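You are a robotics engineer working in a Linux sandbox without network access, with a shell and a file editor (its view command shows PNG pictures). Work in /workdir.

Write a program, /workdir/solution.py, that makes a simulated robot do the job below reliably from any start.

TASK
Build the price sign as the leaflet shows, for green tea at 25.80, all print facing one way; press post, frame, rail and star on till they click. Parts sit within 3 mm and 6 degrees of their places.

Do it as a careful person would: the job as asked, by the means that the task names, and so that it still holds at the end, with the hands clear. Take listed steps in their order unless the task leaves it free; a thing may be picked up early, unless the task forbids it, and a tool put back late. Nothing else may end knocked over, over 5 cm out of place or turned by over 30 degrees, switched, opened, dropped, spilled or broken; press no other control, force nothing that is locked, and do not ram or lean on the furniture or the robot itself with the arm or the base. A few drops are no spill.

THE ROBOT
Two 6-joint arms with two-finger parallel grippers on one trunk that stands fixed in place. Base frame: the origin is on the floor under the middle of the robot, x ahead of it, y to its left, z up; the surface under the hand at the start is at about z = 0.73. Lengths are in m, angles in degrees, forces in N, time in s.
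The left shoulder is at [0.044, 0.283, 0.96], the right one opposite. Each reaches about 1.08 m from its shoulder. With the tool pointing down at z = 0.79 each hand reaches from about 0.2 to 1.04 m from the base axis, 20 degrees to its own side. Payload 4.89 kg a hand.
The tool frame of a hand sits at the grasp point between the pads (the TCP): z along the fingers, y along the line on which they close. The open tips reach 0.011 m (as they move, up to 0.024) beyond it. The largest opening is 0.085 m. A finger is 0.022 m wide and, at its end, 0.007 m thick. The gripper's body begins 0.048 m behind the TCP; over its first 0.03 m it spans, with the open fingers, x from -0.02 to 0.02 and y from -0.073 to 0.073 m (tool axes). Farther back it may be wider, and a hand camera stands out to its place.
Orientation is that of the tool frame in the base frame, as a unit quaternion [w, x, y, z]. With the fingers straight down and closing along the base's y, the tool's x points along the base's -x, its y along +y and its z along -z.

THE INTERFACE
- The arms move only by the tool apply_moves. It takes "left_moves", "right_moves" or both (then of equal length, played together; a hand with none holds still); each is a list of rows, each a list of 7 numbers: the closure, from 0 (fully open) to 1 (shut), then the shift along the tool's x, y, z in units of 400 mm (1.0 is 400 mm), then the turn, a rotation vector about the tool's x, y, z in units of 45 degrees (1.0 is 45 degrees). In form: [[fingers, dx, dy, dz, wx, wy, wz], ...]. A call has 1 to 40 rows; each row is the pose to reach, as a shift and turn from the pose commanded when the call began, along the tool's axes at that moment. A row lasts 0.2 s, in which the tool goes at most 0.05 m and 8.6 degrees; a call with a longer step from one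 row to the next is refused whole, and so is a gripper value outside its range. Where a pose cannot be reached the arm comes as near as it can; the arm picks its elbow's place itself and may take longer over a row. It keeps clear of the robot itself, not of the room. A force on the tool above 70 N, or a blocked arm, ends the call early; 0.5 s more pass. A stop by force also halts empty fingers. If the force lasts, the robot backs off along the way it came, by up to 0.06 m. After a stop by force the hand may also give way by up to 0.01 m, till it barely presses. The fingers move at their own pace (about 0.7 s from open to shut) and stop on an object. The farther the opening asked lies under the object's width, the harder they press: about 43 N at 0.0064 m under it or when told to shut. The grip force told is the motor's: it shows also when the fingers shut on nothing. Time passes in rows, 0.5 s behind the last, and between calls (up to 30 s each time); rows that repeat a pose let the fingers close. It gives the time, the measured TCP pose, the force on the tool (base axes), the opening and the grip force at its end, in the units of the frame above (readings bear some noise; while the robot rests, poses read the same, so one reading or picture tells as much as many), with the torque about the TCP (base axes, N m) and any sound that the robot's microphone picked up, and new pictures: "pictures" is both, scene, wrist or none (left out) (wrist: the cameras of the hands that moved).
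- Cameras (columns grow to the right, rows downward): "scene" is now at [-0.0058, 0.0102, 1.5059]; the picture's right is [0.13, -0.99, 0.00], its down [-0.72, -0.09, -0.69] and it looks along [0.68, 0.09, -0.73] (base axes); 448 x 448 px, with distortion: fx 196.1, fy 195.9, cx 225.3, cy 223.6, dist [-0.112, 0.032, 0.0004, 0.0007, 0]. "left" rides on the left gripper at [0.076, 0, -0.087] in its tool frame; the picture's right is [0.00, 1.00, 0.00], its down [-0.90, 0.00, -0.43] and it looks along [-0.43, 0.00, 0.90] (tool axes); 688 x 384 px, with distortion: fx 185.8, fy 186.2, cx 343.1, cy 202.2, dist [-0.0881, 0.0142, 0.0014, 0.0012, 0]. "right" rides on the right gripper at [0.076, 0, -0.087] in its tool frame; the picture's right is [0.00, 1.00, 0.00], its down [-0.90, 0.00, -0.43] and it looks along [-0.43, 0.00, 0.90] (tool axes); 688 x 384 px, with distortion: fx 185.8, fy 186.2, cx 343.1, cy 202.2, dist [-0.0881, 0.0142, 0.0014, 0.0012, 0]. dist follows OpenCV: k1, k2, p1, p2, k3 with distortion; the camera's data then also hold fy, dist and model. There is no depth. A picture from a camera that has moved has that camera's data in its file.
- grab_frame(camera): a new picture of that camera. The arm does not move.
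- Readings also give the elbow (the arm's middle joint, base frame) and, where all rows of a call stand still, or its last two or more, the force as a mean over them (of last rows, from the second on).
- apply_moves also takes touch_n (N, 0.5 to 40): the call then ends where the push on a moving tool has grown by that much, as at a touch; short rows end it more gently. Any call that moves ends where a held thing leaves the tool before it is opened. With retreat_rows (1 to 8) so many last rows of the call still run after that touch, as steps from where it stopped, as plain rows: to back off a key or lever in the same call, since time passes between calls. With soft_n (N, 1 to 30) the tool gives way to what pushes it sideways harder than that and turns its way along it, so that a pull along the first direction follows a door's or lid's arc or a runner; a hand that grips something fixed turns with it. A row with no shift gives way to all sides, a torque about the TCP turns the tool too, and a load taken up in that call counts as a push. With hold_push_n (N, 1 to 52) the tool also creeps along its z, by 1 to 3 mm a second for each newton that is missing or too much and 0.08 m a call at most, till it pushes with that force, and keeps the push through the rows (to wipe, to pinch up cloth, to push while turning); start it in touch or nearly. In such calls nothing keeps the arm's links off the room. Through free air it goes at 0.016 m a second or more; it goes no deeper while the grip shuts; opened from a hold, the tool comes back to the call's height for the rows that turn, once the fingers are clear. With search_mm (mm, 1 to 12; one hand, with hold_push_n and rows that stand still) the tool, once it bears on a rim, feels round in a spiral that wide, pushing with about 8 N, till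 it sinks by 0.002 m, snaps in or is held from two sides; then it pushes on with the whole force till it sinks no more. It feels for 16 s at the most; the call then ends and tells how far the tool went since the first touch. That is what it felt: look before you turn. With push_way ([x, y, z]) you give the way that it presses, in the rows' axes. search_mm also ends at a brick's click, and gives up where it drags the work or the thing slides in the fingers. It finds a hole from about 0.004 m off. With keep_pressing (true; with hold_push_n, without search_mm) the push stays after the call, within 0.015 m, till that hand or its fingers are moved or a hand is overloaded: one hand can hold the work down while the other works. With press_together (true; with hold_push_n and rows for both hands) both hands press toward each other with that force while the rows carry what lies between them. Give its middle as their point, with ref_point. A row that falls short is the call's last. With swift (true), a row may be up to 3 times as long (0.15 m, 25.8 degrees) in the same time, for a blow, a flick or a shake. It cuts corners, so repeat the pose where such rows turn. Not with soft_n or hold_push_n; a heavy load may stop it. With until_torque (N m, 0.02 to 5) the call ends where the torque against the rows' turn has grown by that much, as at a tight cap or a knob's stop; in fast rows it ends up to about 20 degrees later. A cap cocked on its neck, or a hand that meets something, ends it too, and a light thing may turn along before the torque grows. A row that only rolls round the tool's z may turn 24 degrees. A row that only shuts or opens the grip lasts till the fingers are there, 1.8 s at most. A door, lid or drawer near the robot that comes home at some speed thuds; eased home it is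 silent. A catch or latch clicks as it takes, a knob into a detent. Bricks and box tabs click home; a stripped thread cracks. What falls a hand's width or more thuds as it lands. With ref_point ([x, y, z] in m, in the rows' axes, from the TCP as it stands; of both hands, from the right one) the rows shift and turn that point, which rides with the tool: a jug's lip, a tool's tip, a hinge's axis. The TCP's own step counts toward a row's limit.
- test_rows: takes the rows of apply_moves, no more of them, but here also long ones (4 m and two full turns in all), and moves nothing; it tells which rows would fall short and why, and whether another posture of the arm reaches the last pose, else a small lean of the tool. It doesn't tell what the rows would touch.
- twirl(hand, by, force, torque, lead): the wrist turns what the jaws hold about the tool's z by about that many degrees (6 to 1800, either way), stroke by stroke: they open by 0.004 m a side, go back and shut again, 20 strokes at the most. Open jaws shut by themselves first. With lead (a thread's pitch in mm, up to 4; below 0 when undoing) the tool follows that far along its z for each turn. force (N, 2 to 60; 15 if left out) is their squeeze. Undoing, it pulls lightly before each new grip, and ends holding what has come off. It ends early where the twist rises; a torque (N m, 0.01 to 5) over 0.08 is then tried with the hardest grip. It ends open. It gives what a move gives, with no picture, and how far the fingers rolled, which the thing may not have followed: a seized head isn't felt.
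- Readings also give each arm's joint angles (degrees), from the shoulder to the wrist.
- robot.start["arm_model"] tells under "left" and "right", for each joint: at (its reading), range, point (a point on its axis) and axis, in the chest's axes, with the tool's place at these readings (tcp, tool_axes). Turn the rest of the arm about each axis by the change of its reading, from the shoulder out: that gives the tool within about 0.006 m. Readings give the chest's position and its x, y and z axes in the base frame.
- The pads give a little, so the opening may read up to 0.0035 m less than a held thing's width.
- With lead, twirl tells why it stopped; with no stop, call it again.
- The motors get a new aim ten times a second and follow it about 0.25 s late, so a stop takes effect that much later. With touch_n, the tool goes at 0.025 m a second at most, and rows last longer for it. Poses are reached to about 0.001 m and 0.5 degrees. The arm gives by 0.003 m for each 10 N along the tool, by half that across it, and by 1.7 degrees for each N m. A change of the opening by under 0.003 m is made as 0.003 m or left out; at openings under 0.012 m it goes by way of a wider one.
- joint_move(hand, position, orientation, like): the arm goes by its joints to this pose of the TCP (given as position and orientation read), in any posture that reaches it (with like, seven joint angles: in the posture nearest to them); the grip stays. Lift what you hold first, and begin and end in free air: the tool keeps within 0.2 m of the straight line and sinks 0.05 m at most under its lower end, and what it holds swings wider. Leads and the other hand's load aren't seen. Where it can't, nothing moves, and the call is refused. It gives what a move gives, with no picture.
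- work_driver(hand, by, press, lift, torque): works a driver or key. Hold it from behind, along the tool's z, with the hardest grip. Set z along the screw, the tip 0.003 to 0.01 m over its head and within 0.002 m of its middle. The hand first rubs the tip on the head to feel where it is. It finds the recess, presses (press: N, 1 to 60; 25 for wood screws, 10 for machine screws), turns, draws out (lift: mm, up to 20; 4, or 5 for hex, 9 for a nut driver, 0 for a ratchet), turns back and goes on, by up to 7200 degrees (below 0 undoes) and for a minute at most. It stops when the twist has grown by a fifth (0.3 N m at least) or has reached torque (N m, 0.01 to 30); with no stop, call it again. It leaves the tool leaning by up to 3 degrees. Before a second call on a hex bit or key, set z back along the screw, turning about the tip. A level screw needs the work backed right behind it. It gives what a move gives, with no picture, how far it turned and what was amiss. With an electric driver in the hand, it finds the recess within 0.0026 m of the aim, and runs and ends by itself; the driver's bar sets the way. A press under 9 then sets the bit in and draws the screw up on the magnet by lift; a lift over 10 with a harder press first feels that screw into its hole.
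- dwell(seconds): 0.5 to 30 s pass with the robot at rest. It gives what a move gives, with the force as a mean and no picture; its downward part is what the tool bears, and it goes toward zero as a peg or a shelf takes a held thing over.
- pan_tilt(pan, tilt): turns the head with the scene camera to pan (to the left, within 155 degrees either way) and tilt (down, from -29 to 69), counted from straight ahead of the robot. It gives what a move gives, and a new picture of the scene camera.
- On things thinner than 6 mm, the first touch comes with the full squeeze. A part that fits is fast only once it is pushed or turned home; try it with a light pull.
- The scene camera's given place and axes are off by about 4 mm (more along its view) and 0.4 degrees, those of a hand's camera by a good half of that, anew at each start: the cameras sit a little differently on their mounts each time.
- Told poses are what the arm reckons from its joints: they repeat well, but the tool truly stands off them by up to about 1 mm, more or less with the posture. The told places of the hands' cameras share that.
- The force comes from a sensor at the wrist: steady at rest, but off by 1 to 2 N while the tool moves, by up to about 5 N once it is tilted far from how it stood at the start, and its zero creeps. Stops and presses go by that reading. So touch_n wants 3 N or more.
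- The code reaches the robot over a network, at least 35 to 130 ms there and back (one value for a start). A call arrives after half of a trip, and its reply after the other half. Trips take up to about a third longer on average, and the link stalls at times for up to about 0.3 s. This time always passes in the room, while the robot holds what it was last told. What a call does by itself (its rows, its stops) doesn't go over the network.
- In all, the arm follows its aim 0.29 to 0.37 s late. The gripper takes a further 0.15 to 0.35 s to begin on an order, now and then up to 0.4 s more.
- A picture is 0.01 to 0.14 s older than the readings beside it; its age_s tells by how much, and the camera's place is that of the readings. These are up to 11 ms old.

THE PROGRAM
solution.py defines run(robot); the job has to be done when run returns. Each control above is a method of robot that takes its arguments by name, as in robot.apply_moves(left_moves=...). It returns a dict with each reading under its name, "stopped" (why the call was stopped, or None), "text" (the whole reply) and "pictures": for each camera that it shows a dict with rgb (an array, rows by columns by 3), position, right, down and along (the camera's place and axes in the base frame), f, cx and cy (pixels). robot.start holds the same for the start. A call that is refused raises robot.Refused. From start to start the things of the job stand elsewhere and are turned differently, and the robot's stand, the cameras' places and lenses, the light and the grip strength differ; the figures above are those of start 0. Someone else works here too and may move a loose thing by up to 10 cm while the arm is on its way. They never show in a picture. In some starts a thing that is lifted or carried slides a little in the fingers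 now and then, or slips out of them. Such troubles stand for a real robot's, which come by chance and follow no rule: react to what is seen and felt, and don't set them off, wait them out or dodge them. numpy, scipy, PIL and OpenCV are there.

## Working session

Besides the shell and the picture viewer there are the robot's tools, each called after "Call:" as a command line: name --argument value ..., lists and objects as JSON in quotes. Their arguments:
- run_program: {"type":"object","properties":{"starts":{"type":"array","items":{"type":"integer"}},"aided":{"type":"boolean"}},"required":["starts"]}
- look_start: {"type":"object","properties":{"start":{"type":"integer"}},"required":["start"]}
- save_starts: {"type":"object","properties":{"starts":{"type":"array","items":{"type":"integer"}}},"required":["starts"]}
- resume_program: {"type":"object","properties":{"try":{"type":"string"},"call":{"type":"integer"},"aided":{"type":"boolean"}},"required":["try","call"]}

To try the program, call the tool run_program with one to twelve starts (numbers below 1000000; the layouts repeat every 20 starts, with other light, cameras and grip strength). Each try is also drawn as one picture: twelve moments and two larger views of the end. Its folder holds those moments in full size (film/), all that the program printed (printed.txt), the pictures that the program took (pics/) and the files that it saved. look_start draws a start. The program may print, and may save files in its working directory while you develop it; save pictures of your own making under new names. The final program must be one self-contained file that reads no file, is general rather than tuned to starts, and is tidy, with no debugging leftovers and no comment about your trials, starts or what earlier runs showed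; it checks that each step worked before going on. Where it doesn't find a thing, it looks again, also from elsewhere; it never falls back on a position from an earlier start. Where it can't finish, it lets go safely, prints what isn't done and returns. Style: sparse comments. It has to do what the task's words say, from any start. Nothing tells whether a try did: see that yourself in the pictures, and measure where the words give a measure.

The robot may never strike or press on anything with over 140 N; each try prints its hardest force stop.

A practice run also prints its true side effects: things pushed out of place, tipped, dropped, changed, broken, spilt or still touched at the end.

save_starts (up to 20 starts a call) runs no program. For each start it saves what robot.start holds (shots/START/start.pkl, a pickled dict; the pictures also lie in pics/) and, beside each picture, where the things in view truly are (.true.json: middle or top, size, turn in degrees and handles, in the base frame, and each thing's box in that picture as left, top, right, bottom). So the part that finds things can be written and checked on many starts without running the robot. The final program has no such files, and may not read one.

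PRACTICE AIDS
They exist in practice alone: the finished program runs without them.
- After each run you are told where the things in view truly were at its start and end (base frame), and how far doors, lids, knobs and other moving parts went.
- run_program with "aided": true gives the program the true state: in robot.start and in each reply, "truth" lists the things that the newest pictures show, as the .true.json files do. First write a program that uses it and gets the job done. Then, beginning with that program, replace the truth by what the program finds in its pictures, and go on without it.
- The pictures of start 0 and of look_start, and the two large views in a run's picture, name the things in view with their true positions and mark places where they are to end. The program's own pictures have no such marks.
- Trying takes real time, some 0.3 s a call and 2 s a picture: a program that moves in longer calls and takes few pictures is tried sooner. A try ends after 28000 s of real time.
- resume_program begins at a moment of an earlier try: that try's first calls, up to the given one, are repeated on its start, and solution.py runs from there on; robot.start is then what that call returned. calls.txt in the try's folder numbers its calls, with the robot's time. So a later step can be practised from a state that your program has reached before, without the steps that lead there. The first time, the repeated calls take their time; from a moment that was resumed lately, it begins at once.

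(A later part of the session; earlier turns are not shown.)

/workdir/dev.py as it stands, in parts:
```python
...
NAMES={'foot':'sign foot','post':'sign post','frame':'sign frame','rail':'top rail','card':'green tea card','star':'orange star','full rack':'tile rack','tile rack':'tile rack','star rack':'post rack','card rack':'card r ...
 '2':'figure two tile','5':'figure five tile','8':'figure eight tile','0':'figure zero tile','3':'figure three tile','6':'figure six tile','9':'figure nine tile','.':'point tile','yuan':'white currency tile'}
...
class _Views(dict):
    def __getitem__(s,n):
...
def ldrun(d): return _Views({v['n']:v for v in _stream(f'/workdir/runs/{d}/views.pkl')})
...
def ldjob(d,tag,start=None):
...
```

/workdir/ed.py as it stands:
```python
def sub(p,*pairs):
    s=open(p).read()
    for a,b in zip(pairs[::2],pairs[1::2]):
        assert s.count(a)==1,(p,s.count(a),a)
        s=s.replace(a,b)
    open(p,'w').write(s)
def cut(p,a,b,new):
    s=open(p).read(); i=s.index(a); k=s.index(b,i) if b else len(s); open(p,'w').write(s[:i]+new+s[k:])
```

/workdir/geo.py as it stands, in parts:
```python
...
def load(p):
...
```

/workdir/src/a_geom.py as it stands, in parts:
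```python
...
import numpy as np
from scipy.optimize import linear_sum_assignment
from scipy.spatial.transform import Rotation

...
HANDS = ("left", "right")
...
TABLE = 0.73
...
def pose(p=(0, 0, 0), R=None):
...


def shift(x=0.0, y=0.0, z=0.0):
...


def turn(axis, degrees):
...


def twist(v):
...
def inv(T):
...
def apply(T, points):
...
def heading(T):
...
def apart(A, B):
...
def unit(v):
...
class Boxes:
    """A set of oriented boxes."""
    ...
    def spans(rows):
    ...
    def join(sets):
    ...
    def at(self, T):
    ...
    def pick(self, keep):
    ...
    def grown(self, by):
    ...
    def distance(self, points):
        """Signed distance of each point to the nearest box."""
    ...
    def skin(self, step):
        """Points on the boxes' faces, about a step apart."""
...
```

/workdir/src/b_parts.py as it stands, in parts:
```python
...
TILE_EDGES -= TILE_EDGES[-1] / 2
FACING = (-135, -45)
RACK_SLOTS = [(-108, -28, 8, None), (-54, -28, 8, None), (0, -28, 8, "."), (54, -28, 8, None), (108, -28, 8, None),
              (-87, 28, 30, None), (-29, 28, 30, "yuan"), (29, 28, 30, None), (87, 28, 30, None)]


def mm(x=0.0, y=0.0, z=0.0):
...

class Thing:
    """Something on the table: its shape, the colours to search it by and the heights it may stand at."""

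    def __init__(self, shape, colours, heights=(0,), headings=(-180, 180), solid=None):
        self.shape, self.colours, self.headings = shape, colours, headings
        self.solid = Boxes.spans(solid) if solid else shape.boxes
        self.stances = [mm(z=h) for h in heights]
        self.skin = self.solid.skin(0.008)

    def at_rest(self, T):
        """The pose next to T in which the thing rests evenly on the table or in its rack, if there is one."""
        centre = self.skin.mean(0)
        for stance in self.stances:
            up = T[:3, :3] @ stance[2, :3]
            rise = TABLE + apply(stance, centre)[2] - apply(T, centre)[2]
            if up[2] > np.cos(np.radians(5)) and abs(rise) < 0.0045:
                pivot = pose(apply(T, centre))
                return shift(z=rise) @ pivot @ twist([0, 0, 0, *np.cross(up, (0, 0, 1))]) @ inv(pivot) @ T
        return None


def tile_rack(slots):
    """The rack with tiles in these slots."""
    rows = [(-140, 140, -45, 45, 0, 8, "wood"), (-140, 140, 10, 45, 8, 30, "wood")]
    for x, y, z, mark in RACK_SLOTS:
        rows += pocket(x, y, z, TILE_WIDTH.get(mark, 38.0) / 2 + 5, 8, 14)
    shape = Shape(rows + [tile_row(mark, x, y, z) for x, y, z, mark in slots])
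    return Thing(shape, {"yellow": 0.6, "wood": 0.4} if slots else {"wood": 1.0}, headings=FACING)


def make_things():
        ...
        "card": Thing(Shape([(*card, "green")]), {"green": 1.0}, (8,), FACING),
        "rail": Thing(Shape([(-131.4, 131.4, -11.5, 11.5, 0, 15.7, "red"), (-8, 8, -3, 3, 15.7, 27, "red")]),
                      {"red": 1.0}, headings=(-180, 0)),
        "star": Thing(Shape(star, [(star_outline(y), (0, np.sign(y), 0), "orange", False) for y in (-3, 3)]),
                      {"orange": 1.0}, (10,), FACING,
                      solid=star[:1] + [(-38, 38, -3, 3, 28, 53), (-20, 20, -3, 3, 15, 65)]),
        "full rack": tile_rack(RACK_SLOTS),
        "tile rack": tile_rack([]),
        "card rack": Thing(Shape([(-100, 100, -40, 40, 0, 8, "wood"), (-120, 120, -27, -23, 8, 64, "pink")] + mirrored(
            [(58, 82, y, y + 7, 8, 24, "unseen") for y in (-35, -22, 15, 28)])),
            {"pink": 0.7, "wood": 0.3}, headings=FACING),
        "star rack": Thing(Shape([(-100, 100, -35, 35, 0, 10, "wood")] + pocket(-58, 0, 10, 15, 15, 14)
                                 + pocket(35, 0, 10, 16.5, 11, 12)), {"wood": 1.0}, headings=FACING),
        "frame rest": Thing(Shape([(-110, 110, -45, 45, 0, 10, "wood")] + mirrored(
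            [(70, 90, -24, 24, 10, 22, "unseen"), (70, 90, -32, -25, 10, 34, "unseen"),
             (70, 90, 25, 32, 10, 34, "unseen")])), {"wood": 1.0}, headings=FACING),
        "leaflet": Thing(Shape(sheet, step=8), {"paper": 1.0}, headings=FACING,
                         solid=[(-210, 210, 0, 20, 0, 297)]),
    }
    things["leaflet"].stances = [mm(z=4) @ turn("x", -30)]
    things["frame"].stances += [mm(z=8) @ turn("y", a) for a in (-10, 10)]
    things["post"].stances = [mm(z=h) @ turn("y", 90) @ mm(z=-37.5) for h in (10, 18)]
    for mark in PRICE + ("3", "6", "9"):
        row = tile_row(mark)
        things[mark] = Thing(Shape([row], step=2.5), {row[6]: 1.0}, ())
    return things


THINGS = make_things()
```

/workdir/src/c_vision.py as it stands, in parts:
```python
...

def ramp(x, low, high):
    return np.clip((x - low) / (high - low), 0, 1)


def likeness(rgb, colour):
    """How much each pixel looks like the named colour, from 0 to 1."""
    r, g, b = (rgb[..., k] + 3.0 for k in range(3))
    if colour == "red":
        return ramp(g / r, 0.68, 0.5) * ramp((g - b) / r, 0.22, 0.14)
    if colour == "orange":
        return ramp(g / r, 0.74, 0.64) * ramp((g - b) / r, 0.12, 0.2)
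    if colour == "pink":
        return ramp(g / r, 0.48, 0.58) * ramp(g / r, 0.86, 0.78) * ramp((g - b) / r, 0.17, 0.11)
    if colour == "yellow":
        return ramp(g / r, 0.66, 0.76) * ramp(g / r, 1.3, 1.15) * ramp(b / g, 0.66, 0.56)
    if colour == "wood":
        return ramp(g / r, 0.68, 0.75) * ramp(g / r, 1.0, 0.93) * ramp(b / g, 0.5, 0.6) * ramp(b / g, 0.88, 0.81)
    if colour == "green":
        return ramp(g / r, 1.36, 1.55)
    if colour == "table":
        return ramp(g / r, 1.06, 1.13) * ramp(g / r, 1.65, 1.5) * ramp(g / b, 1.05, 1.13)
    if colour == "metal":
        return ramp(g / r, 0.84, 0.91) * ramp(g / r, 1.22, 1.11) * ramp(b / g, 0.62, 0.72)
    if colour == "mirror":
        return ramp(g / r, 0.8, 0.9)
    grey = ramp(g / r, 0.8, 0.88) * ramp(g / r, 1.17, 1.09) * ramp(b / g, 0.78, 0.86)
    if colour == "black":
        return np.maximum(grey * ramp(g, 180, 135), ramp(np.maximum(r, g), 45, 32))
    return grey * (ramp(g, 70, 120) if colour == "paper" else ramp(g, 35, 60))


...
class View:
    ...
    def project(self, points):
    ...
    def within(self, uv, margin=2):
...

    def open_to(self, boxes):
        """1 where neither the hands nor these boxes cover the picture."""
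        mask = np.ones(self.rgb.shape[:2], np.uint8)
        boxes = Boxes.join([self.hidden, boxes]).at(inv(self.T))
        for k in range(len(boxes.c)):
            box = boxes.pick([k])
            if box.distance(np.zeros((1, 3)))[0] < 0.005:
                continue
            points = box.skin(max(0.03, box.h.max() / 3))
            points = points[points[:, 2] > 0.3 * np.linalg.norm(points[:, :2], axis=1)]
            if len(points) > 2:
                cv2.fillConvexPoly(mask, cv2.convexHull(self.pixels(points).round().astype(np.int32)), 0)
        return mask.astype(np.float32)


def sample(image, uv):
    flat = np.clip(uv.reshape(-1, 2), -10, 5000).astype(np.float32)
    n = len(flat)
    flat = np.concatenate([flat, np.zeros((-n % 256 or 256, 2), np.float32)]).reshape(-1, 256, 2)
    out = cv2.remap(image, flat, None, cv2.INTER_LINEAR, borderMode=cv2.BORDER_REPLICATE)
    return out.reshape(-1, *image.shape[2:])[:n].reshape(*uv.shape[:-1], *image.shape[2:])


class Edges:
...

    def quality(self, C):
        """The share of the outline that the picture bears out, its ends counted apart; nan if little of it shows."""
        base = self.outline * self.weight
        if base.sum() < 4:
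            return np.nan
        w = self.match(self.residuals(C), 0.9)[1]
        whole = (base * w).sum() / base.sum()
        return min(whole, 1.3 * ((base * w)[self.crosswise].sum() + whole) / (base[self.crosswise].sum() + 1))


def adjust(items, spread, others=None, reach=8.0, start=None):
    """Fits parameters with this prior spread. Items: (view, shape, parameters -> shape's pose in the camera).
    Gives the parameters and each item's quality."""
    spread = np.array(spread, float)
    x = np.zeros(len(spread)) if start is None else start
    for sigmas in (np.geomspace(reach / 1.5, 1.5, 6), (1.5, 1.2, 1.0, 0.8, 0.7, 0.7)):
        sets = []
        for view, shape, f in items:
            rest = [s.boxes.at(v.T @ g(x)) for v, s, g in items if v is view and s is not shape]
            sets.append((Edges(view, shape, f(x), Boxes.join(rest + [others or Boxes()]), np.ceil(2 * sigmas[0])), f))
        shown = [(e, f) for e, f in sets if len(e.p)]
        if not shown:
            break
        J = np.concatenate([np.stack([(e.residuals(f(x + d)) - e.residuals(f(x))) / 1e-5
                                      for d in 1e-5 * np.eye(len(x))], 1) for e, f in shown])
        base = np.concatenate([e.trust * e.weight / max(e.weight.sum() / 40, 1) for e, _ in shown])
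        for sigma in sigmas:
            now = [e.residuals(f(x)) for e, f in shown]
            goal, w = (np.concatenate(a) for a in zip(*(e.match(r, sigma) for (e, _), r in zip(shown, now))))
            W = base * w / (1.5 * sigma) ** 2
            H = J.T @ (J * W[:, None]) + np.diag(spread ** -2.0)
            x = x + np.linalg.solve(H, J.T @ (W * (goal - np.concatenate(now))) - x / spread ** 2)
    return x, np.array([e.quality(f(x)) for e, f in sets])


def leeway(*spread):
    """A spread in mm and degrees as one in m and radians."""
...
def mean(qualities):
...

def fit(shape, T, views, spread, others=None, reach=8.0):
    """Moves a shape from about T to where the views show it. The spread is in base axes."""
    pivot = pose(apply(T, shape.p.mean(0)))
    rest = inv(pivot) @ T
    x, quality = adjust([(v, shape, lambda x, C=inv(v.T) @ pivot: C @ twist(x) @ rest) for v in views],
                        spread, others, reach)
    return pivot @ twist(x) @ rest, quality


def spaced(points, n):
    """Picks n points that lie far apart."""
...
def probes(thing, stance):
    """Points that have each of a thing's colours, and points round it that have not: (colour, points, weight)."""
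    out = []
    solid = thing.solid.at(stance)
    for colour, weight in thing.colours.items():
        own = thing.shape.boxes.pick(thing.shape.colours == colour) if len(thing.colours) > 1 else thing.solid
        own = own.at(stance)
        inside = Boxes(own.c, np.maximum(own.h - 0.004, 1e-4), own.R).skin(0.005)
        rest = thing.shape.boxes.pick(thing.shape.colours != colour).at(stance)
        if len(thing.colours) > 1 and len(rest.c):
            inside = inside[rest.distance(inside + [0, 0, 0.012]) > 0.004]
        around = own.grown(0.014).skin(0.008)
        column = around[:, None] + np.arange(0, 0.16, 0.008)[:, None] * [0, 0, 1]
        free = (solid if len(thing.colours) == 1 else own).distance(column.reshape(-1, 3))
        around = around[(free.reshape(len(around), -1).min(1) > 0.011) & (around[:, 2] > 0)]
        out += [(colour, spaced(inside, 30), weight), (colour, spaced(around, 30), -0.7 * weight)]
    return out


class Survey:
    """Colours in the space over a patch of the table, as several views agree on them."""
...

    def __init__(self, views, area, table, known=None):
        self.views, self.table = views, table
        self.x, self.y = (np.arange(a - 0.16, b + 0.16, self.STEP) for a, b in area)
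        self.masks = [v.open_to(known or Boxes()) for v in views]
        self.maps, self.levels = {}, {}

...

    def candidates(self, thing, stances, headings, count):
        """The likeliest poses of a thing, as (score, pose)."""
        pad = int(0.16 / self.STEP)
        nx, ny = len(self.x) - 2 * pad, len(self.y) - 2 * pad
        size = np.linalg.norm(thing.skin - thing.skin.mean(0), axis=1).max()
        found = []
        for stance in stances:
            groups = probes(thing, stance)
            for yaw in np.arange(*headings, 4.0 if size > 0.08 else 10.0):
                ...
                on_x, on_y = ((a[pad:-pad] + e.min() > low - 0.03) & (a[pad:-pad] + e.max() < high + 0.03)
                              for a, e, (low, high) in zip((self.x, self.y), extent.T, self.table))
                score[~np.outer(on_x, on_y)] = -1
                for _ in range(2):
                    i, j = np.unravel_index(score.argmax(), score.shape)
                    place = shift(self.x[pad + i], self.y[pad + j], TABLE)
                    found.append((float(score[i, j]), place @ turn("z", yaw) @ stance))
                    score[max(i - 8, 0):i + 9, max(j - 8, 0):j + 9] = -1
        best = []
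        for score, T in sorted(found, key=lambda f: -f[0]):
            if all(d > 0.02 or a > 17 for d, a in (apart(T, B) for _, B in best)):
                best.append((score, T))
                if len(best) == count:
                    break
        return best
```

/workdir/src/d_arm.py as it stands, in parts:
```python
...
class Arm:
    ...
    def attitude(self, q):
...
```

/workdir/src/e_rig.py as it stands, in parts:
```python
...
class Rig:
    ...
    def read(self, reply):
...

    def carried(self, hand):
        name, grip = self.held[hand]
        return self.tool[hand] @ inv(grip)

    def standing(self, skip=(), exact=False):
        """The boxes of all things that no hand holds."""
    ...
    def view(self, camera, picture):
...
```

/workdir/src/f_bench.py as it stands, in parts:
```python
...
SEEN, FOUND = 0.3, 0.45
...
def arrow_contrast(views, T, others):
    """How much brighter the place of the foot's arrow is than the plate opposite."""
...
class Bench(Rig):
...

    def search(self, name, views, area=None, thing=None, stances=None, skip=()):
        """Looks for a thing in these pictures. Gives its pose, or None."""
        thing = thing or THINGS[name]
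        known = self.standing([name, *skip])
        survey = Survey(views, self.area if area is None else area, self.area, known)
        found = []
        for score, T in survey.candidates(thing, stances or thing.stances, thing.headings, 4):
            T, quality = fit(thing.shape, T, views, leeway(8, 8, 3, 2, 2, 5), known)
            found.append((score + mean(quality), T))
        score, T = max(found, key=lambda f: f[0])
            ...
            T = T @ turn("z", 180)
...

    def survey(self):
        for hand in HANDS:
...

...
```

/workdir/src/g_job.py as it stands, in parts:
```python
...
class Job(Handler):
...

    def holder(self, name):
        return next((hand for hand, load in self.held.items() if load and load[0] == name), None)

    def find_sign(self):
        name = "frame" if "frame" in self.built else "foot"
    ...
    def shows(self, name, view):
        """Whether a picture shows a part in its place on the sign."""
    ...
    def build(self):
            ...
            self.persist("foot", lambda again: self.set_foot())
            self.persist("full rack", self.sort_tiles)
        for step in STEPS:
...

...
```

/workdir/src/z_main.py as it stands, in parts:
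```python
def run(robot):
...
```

View /workdir/v/a.png

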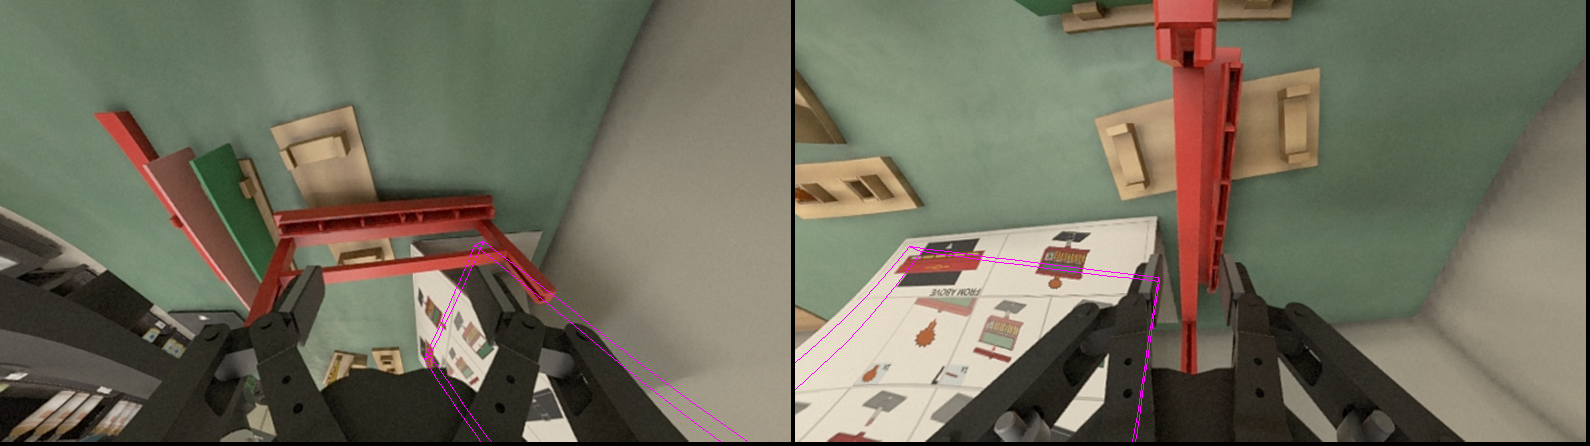

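```bash
cd /workdir && cat > t3.py <<'E'
from ed import *
sub('src/a_geom.py','from scipy.optimize import linear_sum_assignment\n','from scipy import ndimage\nfrom scipy.optimize import linear_sum_assignment\nfrom scipy.spatial import ConvexHull\n')
cut('src/c_vision.py','    def open_to(self','def sample(','''    def cover(self, boxes, blind):
        """For each pixel the height of the tallest box that it shows; the hands and the blind boxes count as endless."""
        heights = np.zeros(self.rgb.shape[:2], np.float32)
        blind = Boxes.join([self.hidden, blind])
        tops = np.r_[boxes.c[:, 2] + (np.abs(boxes.R[:, 2]) * boxes.h).sum(1), np.full(len(blind.c), ENDLESS)]
        boxes = Boxes.join([boxes, blind]).at(inv(self.T))
        for k in np.argsort(tops):
            box = boxes.pick([k])
            points = box.skin(max(0.03, box.h.max() / 3))
            points = points[points[:, 2] > 0.3 * np.linalg.norm(points[:, :2], axis=1)]
            if len(points) > 2 and box.distance(np.zeros((1, 3)))[0] > 0.005:
                cv2.fillConvexPoly(heights, cv2.convexHull(self.pixels(points).round().astype(np.int32)), float(tops[k]))
        return heights


''')
sub('src/c_vision.py','''def ramp(x''','''ENDLESS = 9.0


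def ramp(x''',
'''    return grey * (ramp(g, 70, 120) if colour == "paper" else ramp(g, 35, 60))''',
'''    return grey * ramp(g, *{"white": (35, 60), "paper": (70, 120), "bright": (135, 175)}[colour])''',
'''    def quality(self, C):
        """The share of the outline that the picture bears out, its ends counted apart; nan if little of it shows."""
''','''    def quality(self, C, ends):
        """The share of the outline that the picture bears out, if asked with its ends counted apart.
        It is nan if little of the outline shows."""
''',
'''        return min(whole, 1.3 * ((base * w)[self.crosswise].sum() + whole) / (base[self.crosswise].sum() + 1))
''','''        base = base * self.crosswise * ends
        return min(whole, 1.3 * ((base * w).sum() + 2 * whole) / (base.sum() + 2))
''',
'reach=8.0, start=None):','reach=8.0, start=None, ends=True):',
'e.quality(f(x)) for','e.quality(f(x), ends) for',
'def fit(shape, T, views, spread, others=None, reach=8.0):','def fit(shape, T, views, spread, others=None, reach=8.0, ends=True):',
'''                        spread, others, reach)''','''                        spread, others, reach, ends=ends)''',
'np.arange(0, 0.16, 0.008)[:, None] * [0, 0, 1]','np.arange(-0.16, 0.16, 0.008)[:, None] * [0, 0, 1]')
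cut('src/c_vision.py','    def __init__(self, views, area, table','    def candidates(','''    def __init__(self, views, area, table, scenery):
        self.views, self.table, self.scenery = views, table, scenery
        self.x, self.y = (np.arange(a - 0.16, b + 0.16, self.STEP) for a, b in area)
        self.maps, self.levels = {}, {}

    def masks(self, colour):
        """For each view the colour's likeness, and the height under which known things may hide it."""
        if colour not in self.maps:
            solid, blind = (Boxes.join(thing.solid.at(T) for thing, T in self.scenery if (colour in thing.looks) == alike)
                            for alike in (False, True))
            self.maps[colour] = [np.dstack([likeness(v.rgb, colour), v.cover(solid, blind.grown(0.003))]).astype(np.float32)
                                 for v in self.views]
        return self.maps[colour]

    def votes(self, colour, k):
        """For each cell of a level: how many views show the colour there, and how many see it at all."""
        z = TABLE + k * self.STEP
        points = np.stack(np.meshgrid(self.x, self.y, [z], indexing="ij"), -1)[:, :, 0]
        found = np.array([cv2.remap(m, v.project(points).astype(np.float32), None, cv2.INTER_NEAREST, borderValue=(0, ENDLESS))
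                          for v, m in zip(self.views, self.masks(colour))])
        seen = found[..., 1] < z + 0.002
        return (found[..., 0] * seen).sum(0), seen.sum(0)

    def level(self, colour, k):
        if (colour, k) not in self.levels:
            shown, seen = self.votes(colour, k)
            self.levels[colour, k] = shown / (seen + 0.3)
        return self.levels[colour, k]

''')
cut('src/c_vision.py','        best = []\n        for score, T in sorted(found',None,'''        return distinct(found, count)

    def blobs(self, colour, size):
        """The points of the two likeliest lumps of a colour that no known thing accounts for."""
        agreed = np.dstack([2.6 * shown - 1.6 * seen for shown, seen in (self.votes(colour, k) for k in range(64))]) - 1.2
        cells = np.argwhere(agreed > 0)
        points = cells * self.STEP + [self.x[0], self.y[0], TABLE]
        weight = ndimage.uniform_filter(np.maximum(agreed, 0), 5)[tuple(cells.T)] / (1 + cells[:, 2] / 20)
        for _ in range(2):
            if len(points) > 10:
                near = np.linalg.norm(points - points[weight.argmax()], axis=1) < size
                yield points[near & (weight > 0.15 * weight.max())]
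                points, weight = points[~near], weight[~near]

    def silhouettes(self, colour, blob):
        """For each view: what may hide a blob, each pixel's way to its colour, and pixels all over it."""
        for v, m in zip(self.views, self.masks(colour)):
            mask = cv2.morphologyEx((m[..., 0] > 0.5).astype(np.uint8), cv2.MORPH_CLOSE, np.ones((7, 7)))
            labels = cv2.connectedComponents(mask * (m[..., 1] < ENDLESS))[1]
            uv = v.project(blob)
            met = np.bincount(labels[tuple(uv[v.within(uv)].astype(int).T[::-1])], minlength=1)
            pixels = np.argwhere(np.isin(labels, 1 + np.flatnonzero(met[1:] > 0.03 * len(blob))))[:, ::-1]
            if len(pixels) > 20:
                way = ndimage.distance_transform_edt(1 - mask, return_distances=False, return_indices=True) - np.indices(mask.shape)
                yield v, m[..., 1], np.dstack(way[::-1]), spaced(pixels, 40)

    def tumbled(self, thing, colour, count):
        """Poses in any attitude whose silhouettes match a colour in the pictures, as (score, pose)."""
        points = spaced(thing.solid.skin(0.004), 160)
        centre, found = points.mean(0), []
        points = points - centre
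        spacing = np.sort(np.linalg.norm(points - points[:, None], axis=2), axis=1)[:, 1].mean()
        for blob in self.blobs(colour, 1.5 * np.linalg.norm(points, axis=1).max()):
            shots = list(self.silhouettes(colour, blob))
            R = Rotation.random(160, random_state=0).as_matrix()
            t = np.tile(blob.mean(0), (len(R), 1))
            for k in range(36 * (len(shots) > 1)):
                P = points @ R.transpose(0, 2, 1) + t[:, None]
                pull, weight, error = (sum(a) for a in zip(*(silhouette_pull(P, spacing, *shot) for shot in shots)))
                if k == 35:
                    found += [(1 - e / len(shots) / 0.004, pose(p - r @ centre, r)) for e, p, r in zip(error, t, R)]
                keep = np.argsort(error)[:160 if k < 14 else 50]
                R, t = rigid_fit(points, (P + pull / (weight[..., None] + 0.02))[keep], weight[keep] + 0.02)
                t[:, 2] = np.maximum(t[:, 2], TABLE - (R[:, 2] @ points.T).min(1))
        return distinct(found, count)


def silhouette_pull(P, spacing, view, cover, way, pixels):
    """For each set of model points in P: the shifts that would bring them into one view's silhouette and spread
    them over it, the weights of these shifts, and the misfit."""
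    uv = view.project(P).astype(np.float32)
    column, row = np.moveaxis(np.clip(uv.round(), 0, view.size - 1).astype(int), -1, 0)
    scale = np.linalg.norm(P - view.T[:3, 3], axis=2) / view.f[0]
    miss = way[row, column] * (view.within(uv) & (cover[row, column] < P[..., 2] + 0.002))[..., None] * scale[..., None]
    size = np.linalg.norm(miss, axis=2)
    pull, weight = miss * (1 / (1 + size / 0.02))[..., None], (size > 0) / (1 + size / 0.02)
    pixels, sets = pixels.astype(np.float32), np.arange(len(P))[:, None]
    nearest = ((uv * uv).sum(2)[:, None] - 2 * pixels @ uv.transpose(0, 2, 1)).argmin(2)
    gap = (pixels - uv[sets, nearest]) * scale[sets, nearest, None]
    bare = np.maximum(np.linalg.norm(gap, axis=2) - 0.5 * spacing, 0)
    share = 3 * (bare > 0) / (1 + bare / 0.02)
    np.add.at(pull, (sets, nearest), unit(gap) * (bare * share)[..., None])
    np.add.at(weight, (sets, nearest), share)
    return pull @ view.T[:3, :2].T, weight, np.minimum(size, 0.02).mean(1) + np.minimum(bare, 0.02).mean(1)


def rigid_fit(points, goals, weight):
    """For each set of goals the turn and shift that take the points nearest to them."""
    weight = (weight / weight.sum(1, keepdims=True))[..., None]
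    a, b = (weight * points).sum(1), (weight * goals).sum(1)
    u, _, vt = np.linalg.svd((goals - b[:, None]).transpose(0, 2, 1) @ (weight * (points - a[:, None])))
    u[:, :, 2] *= np.linalg.det(u @ vt)[:, None]
    return u @ vt, b - (u @ vt @ a[..., None])[..., 0]


def distinct(found, count):
    """The best of these (score, pose) pairs whose poses differ."""
    best = []
    for score, T in sorted(found, key=lambda f: -f[0]):
        if len(best) < count and all(d > 0.02 or a > 17 for d, a in (apart(T, B) for _, B in best)):
            best.append((score, T))
    return best
''')
cut('src/b_parts.py','class Thing:','def tile_rack(','''class Thing:
    """Something on the table: its shape, the colours to search it by and the heights it may stand at."""

    def __init__(self, shape, colours, heights=(0,), headings=(-180, 180), solid=None):
        self.shape, self.colours, self.headings = shape, colours, headings
        self.solid = Boxes.spans(solid) if solid else shape.boxes
        self.stances = [mm(z=h) for h in heights]
        self.skin = self.solid.skin(0.008)
        self.looks = set().union(*(LOOKS.get(colour, {colour}) for colour in shape.colours))
        hull = ConvexHull(self.solid.skin(1.0))
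        self.facets = np.unique(hull.equations.round(5), axis=0)

    def at_rest(self, T):
        """The pose next to T in which the thing rests evenly on the table or in its rack, if there is one."""
        centre = self.skin.mean(0)
        planes = [(S[2, :3], S[2, 3]) for S in self.stances]
        planes += sorted(((-f[:3], -f[3]) for f in self.facets), key=lambda plane: -T[2, :3] @ plane[0])
        for normal, offset in planes:
            up = T[:3, :3] @ normal
            rise = TABLE + normal @ centre + offset - apply(T, centre)[2]
            if up[2] > np.cos(np.radians(5)) and abs(rise) < 0.0045:
                pivot = pose(apply(T, centre))
                return shift(z=rise) @ pivot @ twist([0, 0, 0, *np.cross(up, (0, 0, 1))]) @ inv(pivot) @ T
        return None


''')
sub('src/b_parts.py','FACING = (-135, -45)\n','''FACING = (-135, -45)
REDS, GREYS = {"red", "orange", "pink"}, {"black", "metal", "white", "paper"}
LOOKS = {"red": REDS, "orange": REDS, "pink": REDS, "yellow": {"yellow", "red"}, "black": GREYS, "metal": GREYS,
         "white": GREYS | {"bright"}, "paper": REDS | GREYS | {"bright", "yellow", "green", "wood"}}
''',
'solid=[(-210, 210, 0, 20, 0, 297)]),','solid=[(-210, 210, 0, 20, 0, 297)]),',
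'''    things["post"].stances = [mm(z=h) @ turn("y", 90) @ mm(z=-37.5) for h in (10, 18)]
''','''    things["post"].stances = [mm(z=h) @ turn("y", a) @ mm(z=-37.5) for h, a in (
        (10, 90), (20, 90), (20, 72), (20, 108), (40, 90), (37.5, 0), (37.5, 180))]
''')
cut('src/f_bench.py','    def search(self','    def survey(self','''    def search(self, name, views, area=None, thing=None, stances=None, skip=(), loose=False):
        """Looks for a thing in these pictures, if it is loose in any attitude. Gives its pose, or None."""
        thing, skip = thing or THINGS[name], [name, *skip]
        scenery = [(THINGS[n], T) for n, T in self.poses.items() if n not in skip and not self.holder(n)]
        survey = Survey(views, self.area if area is None else area, self.area, scenery)
        guesses = survey.candidates(thing, stances or thing.stances, thing.headings, 6)
        if loose and name not in ("foot", "post"):
            for colour in [*thing.colours] + ["bright"] * (name == "yuan"):
                guesses += survey.tumbled(thing, colour, 6)
        known, found = self.standing(skip), [(0.0, None)]
        for score, T in guesses:
            T, quality = fit(thing.shape, T, views, leeway(8, 8, 3, 2, 2, 5) if not loose else leeway(5, 5, 4, 6, 6, 6), known)
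            found.append((0.6 * score + mean(quality), T))
        score, T = max(found, key=lambda f: f[0])
        self.scores = np.round([f[0] for f in found[1:]], 2)
        if score < FOUND:
            return None
        if name == "foot" and arrow_contrast(views, T, Boxes.join([known, thing.solid.pick([1]).at(T)])) < 0:
            T = T @ turn("z", 180)
        return T

''')
sub('src/g_job.py','''    def holder(self, name):
        return next((hand for hand, load in self.held.items() if load and load[0] == name), None)

''','')
sub('src/e_rig.py','''    def carried(self, hand):''','''    def holder(self, name):
        return next((hand for hand, load in self.held.items() if load and load[0] == name), None)

    def carried(self, hand):''')
E
python3 t3.py
cat > t4.py <<'E'
# survey regression on recorded views
exec(open('dev.py').read())
from tab import T as TR
import re
from multiprocessing import Pool
names=["leaflet", "frame", "full rack", "card rack", "rail", "foot", "card", "star", "star rack", "post", "frame rest"]
NAMES['leaflet']='price sign leaflet'
def go(run):
    V=ldrun(run); j=ldjob(run,'post'); j.poses={}; j.slots={}; j.held={h:None for h in HANDS}
    log=open(f'runs/{run}/log.txt').read()
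    c=int(re.search(r'\[(\d+)\] search',log).group(1)); views=[V[n] for n in V if V[n].hand!='scene' and dict.__getitem__(V,n).call<=c]
    out=[]; t=time.time()
    for n in names:
        T=j.search(n,views); m=re.search(r'search %s .*truth (\[.*?\]) (\S+)'%n,log)
        tr=TR[int(run.split('start')[1])%20].get(NAMES[n])
        p=np.array(eval(m.group(1))) if m else (np.array(tr['centre']) if tr else None)
        if T is not None: j.poses[n]=T
        s=np.sort(j.scores)[::-1]
        out.append('%s %.2f %s'%(n.replace(' r','R')[:6],s[0],'NONE' if T is None else ('%.0f'%(np.linalg.norm((centre(n,T)-p)[:2])*1e3) if p is not None else '%.0fdeg'%heading(T))))
    return run[-2:].replace('t','')+': '+' | '.join(out)+' %.0fs'%(time.time()-t)
runs=sys.argv[1:] or ['012_start1','012_start9']+[f'013_start{s}' for s in (0,2,3,4,5,6,7,10,12,15,17,18)]
with Pool(2) as p:
    for r in p.imap(go,runs): print(r,flush=True)
E
export OMP_NUM_THREADS=1; time python3 t4.py
```

```text
src:501: RuntimeWarning: Mean of empty slice.
numpy/_core/_methods.py:136: RuntimeWarning: invalid value encountered in divide
  ret = um.true_divide(
multiprocessing.pool.RemoteTraceback: 
"""
Traceback (most recent call last):
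  File "/workdir/t4.py", line 14, in go
    T=j.search(n,views); m=re.search(r'search %s .*truth (\[.*?\]) (\S+)'%n,log)
  File "src", line 1110, in search
  File "src", line 569, in candidates
  File "src", line 524, in probes
  File "src", line 501, in spaced
ValueError: attempt to get argmin of an empty sequence
"""

The above exception was the direct cause of the following exception:

Traceback (most recent call last):
  File "/workdir/t4.py", line 23, in <module>
    for r in p.imap(go,runs): print(r,flush=True)
             ~~~~~~^^^^^^^^^
ValueError: attempt to get argmin of an empty sequence

real	0m18.421s
user	0m31.645s
sys	0m3.174s
```

```bash
cd /workdir; ls; wc -l src/*.py *.py
```

```text
build.sh
cl17.npy
dbg.py
dev.py
ed.py
fr.pkl
geo.py
lg.sh
lib0.py
mont.py
pics
pv.py
runs
shots
solution.py
src
st.pkl
start0
t1.py
t2.py
t3.py
t4.py
t5.py
t6.py
tab.py
v
view.py
   170 src/a_geom.py
   121 src/b_parts.py
   378 src/c_vision.py
    87 src/d_arm.py
   265 src/e_rig.py
   223 src/f_bench.py
   391 src/g_job.py
    10 src/z_main.py
    94 dbg.py
   109 dev.py
     8 ed.py
    30 geo.py
    36 lib0.py
    12 mont.py
    20 pv.py
  1632 solution.py
    17 t1.py
     6 t2.py
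   219 t3.py
    23 t4.py
    31 t5.py
    10 t6.py
    16 tab.py
    17 view.py
  3925 total
```

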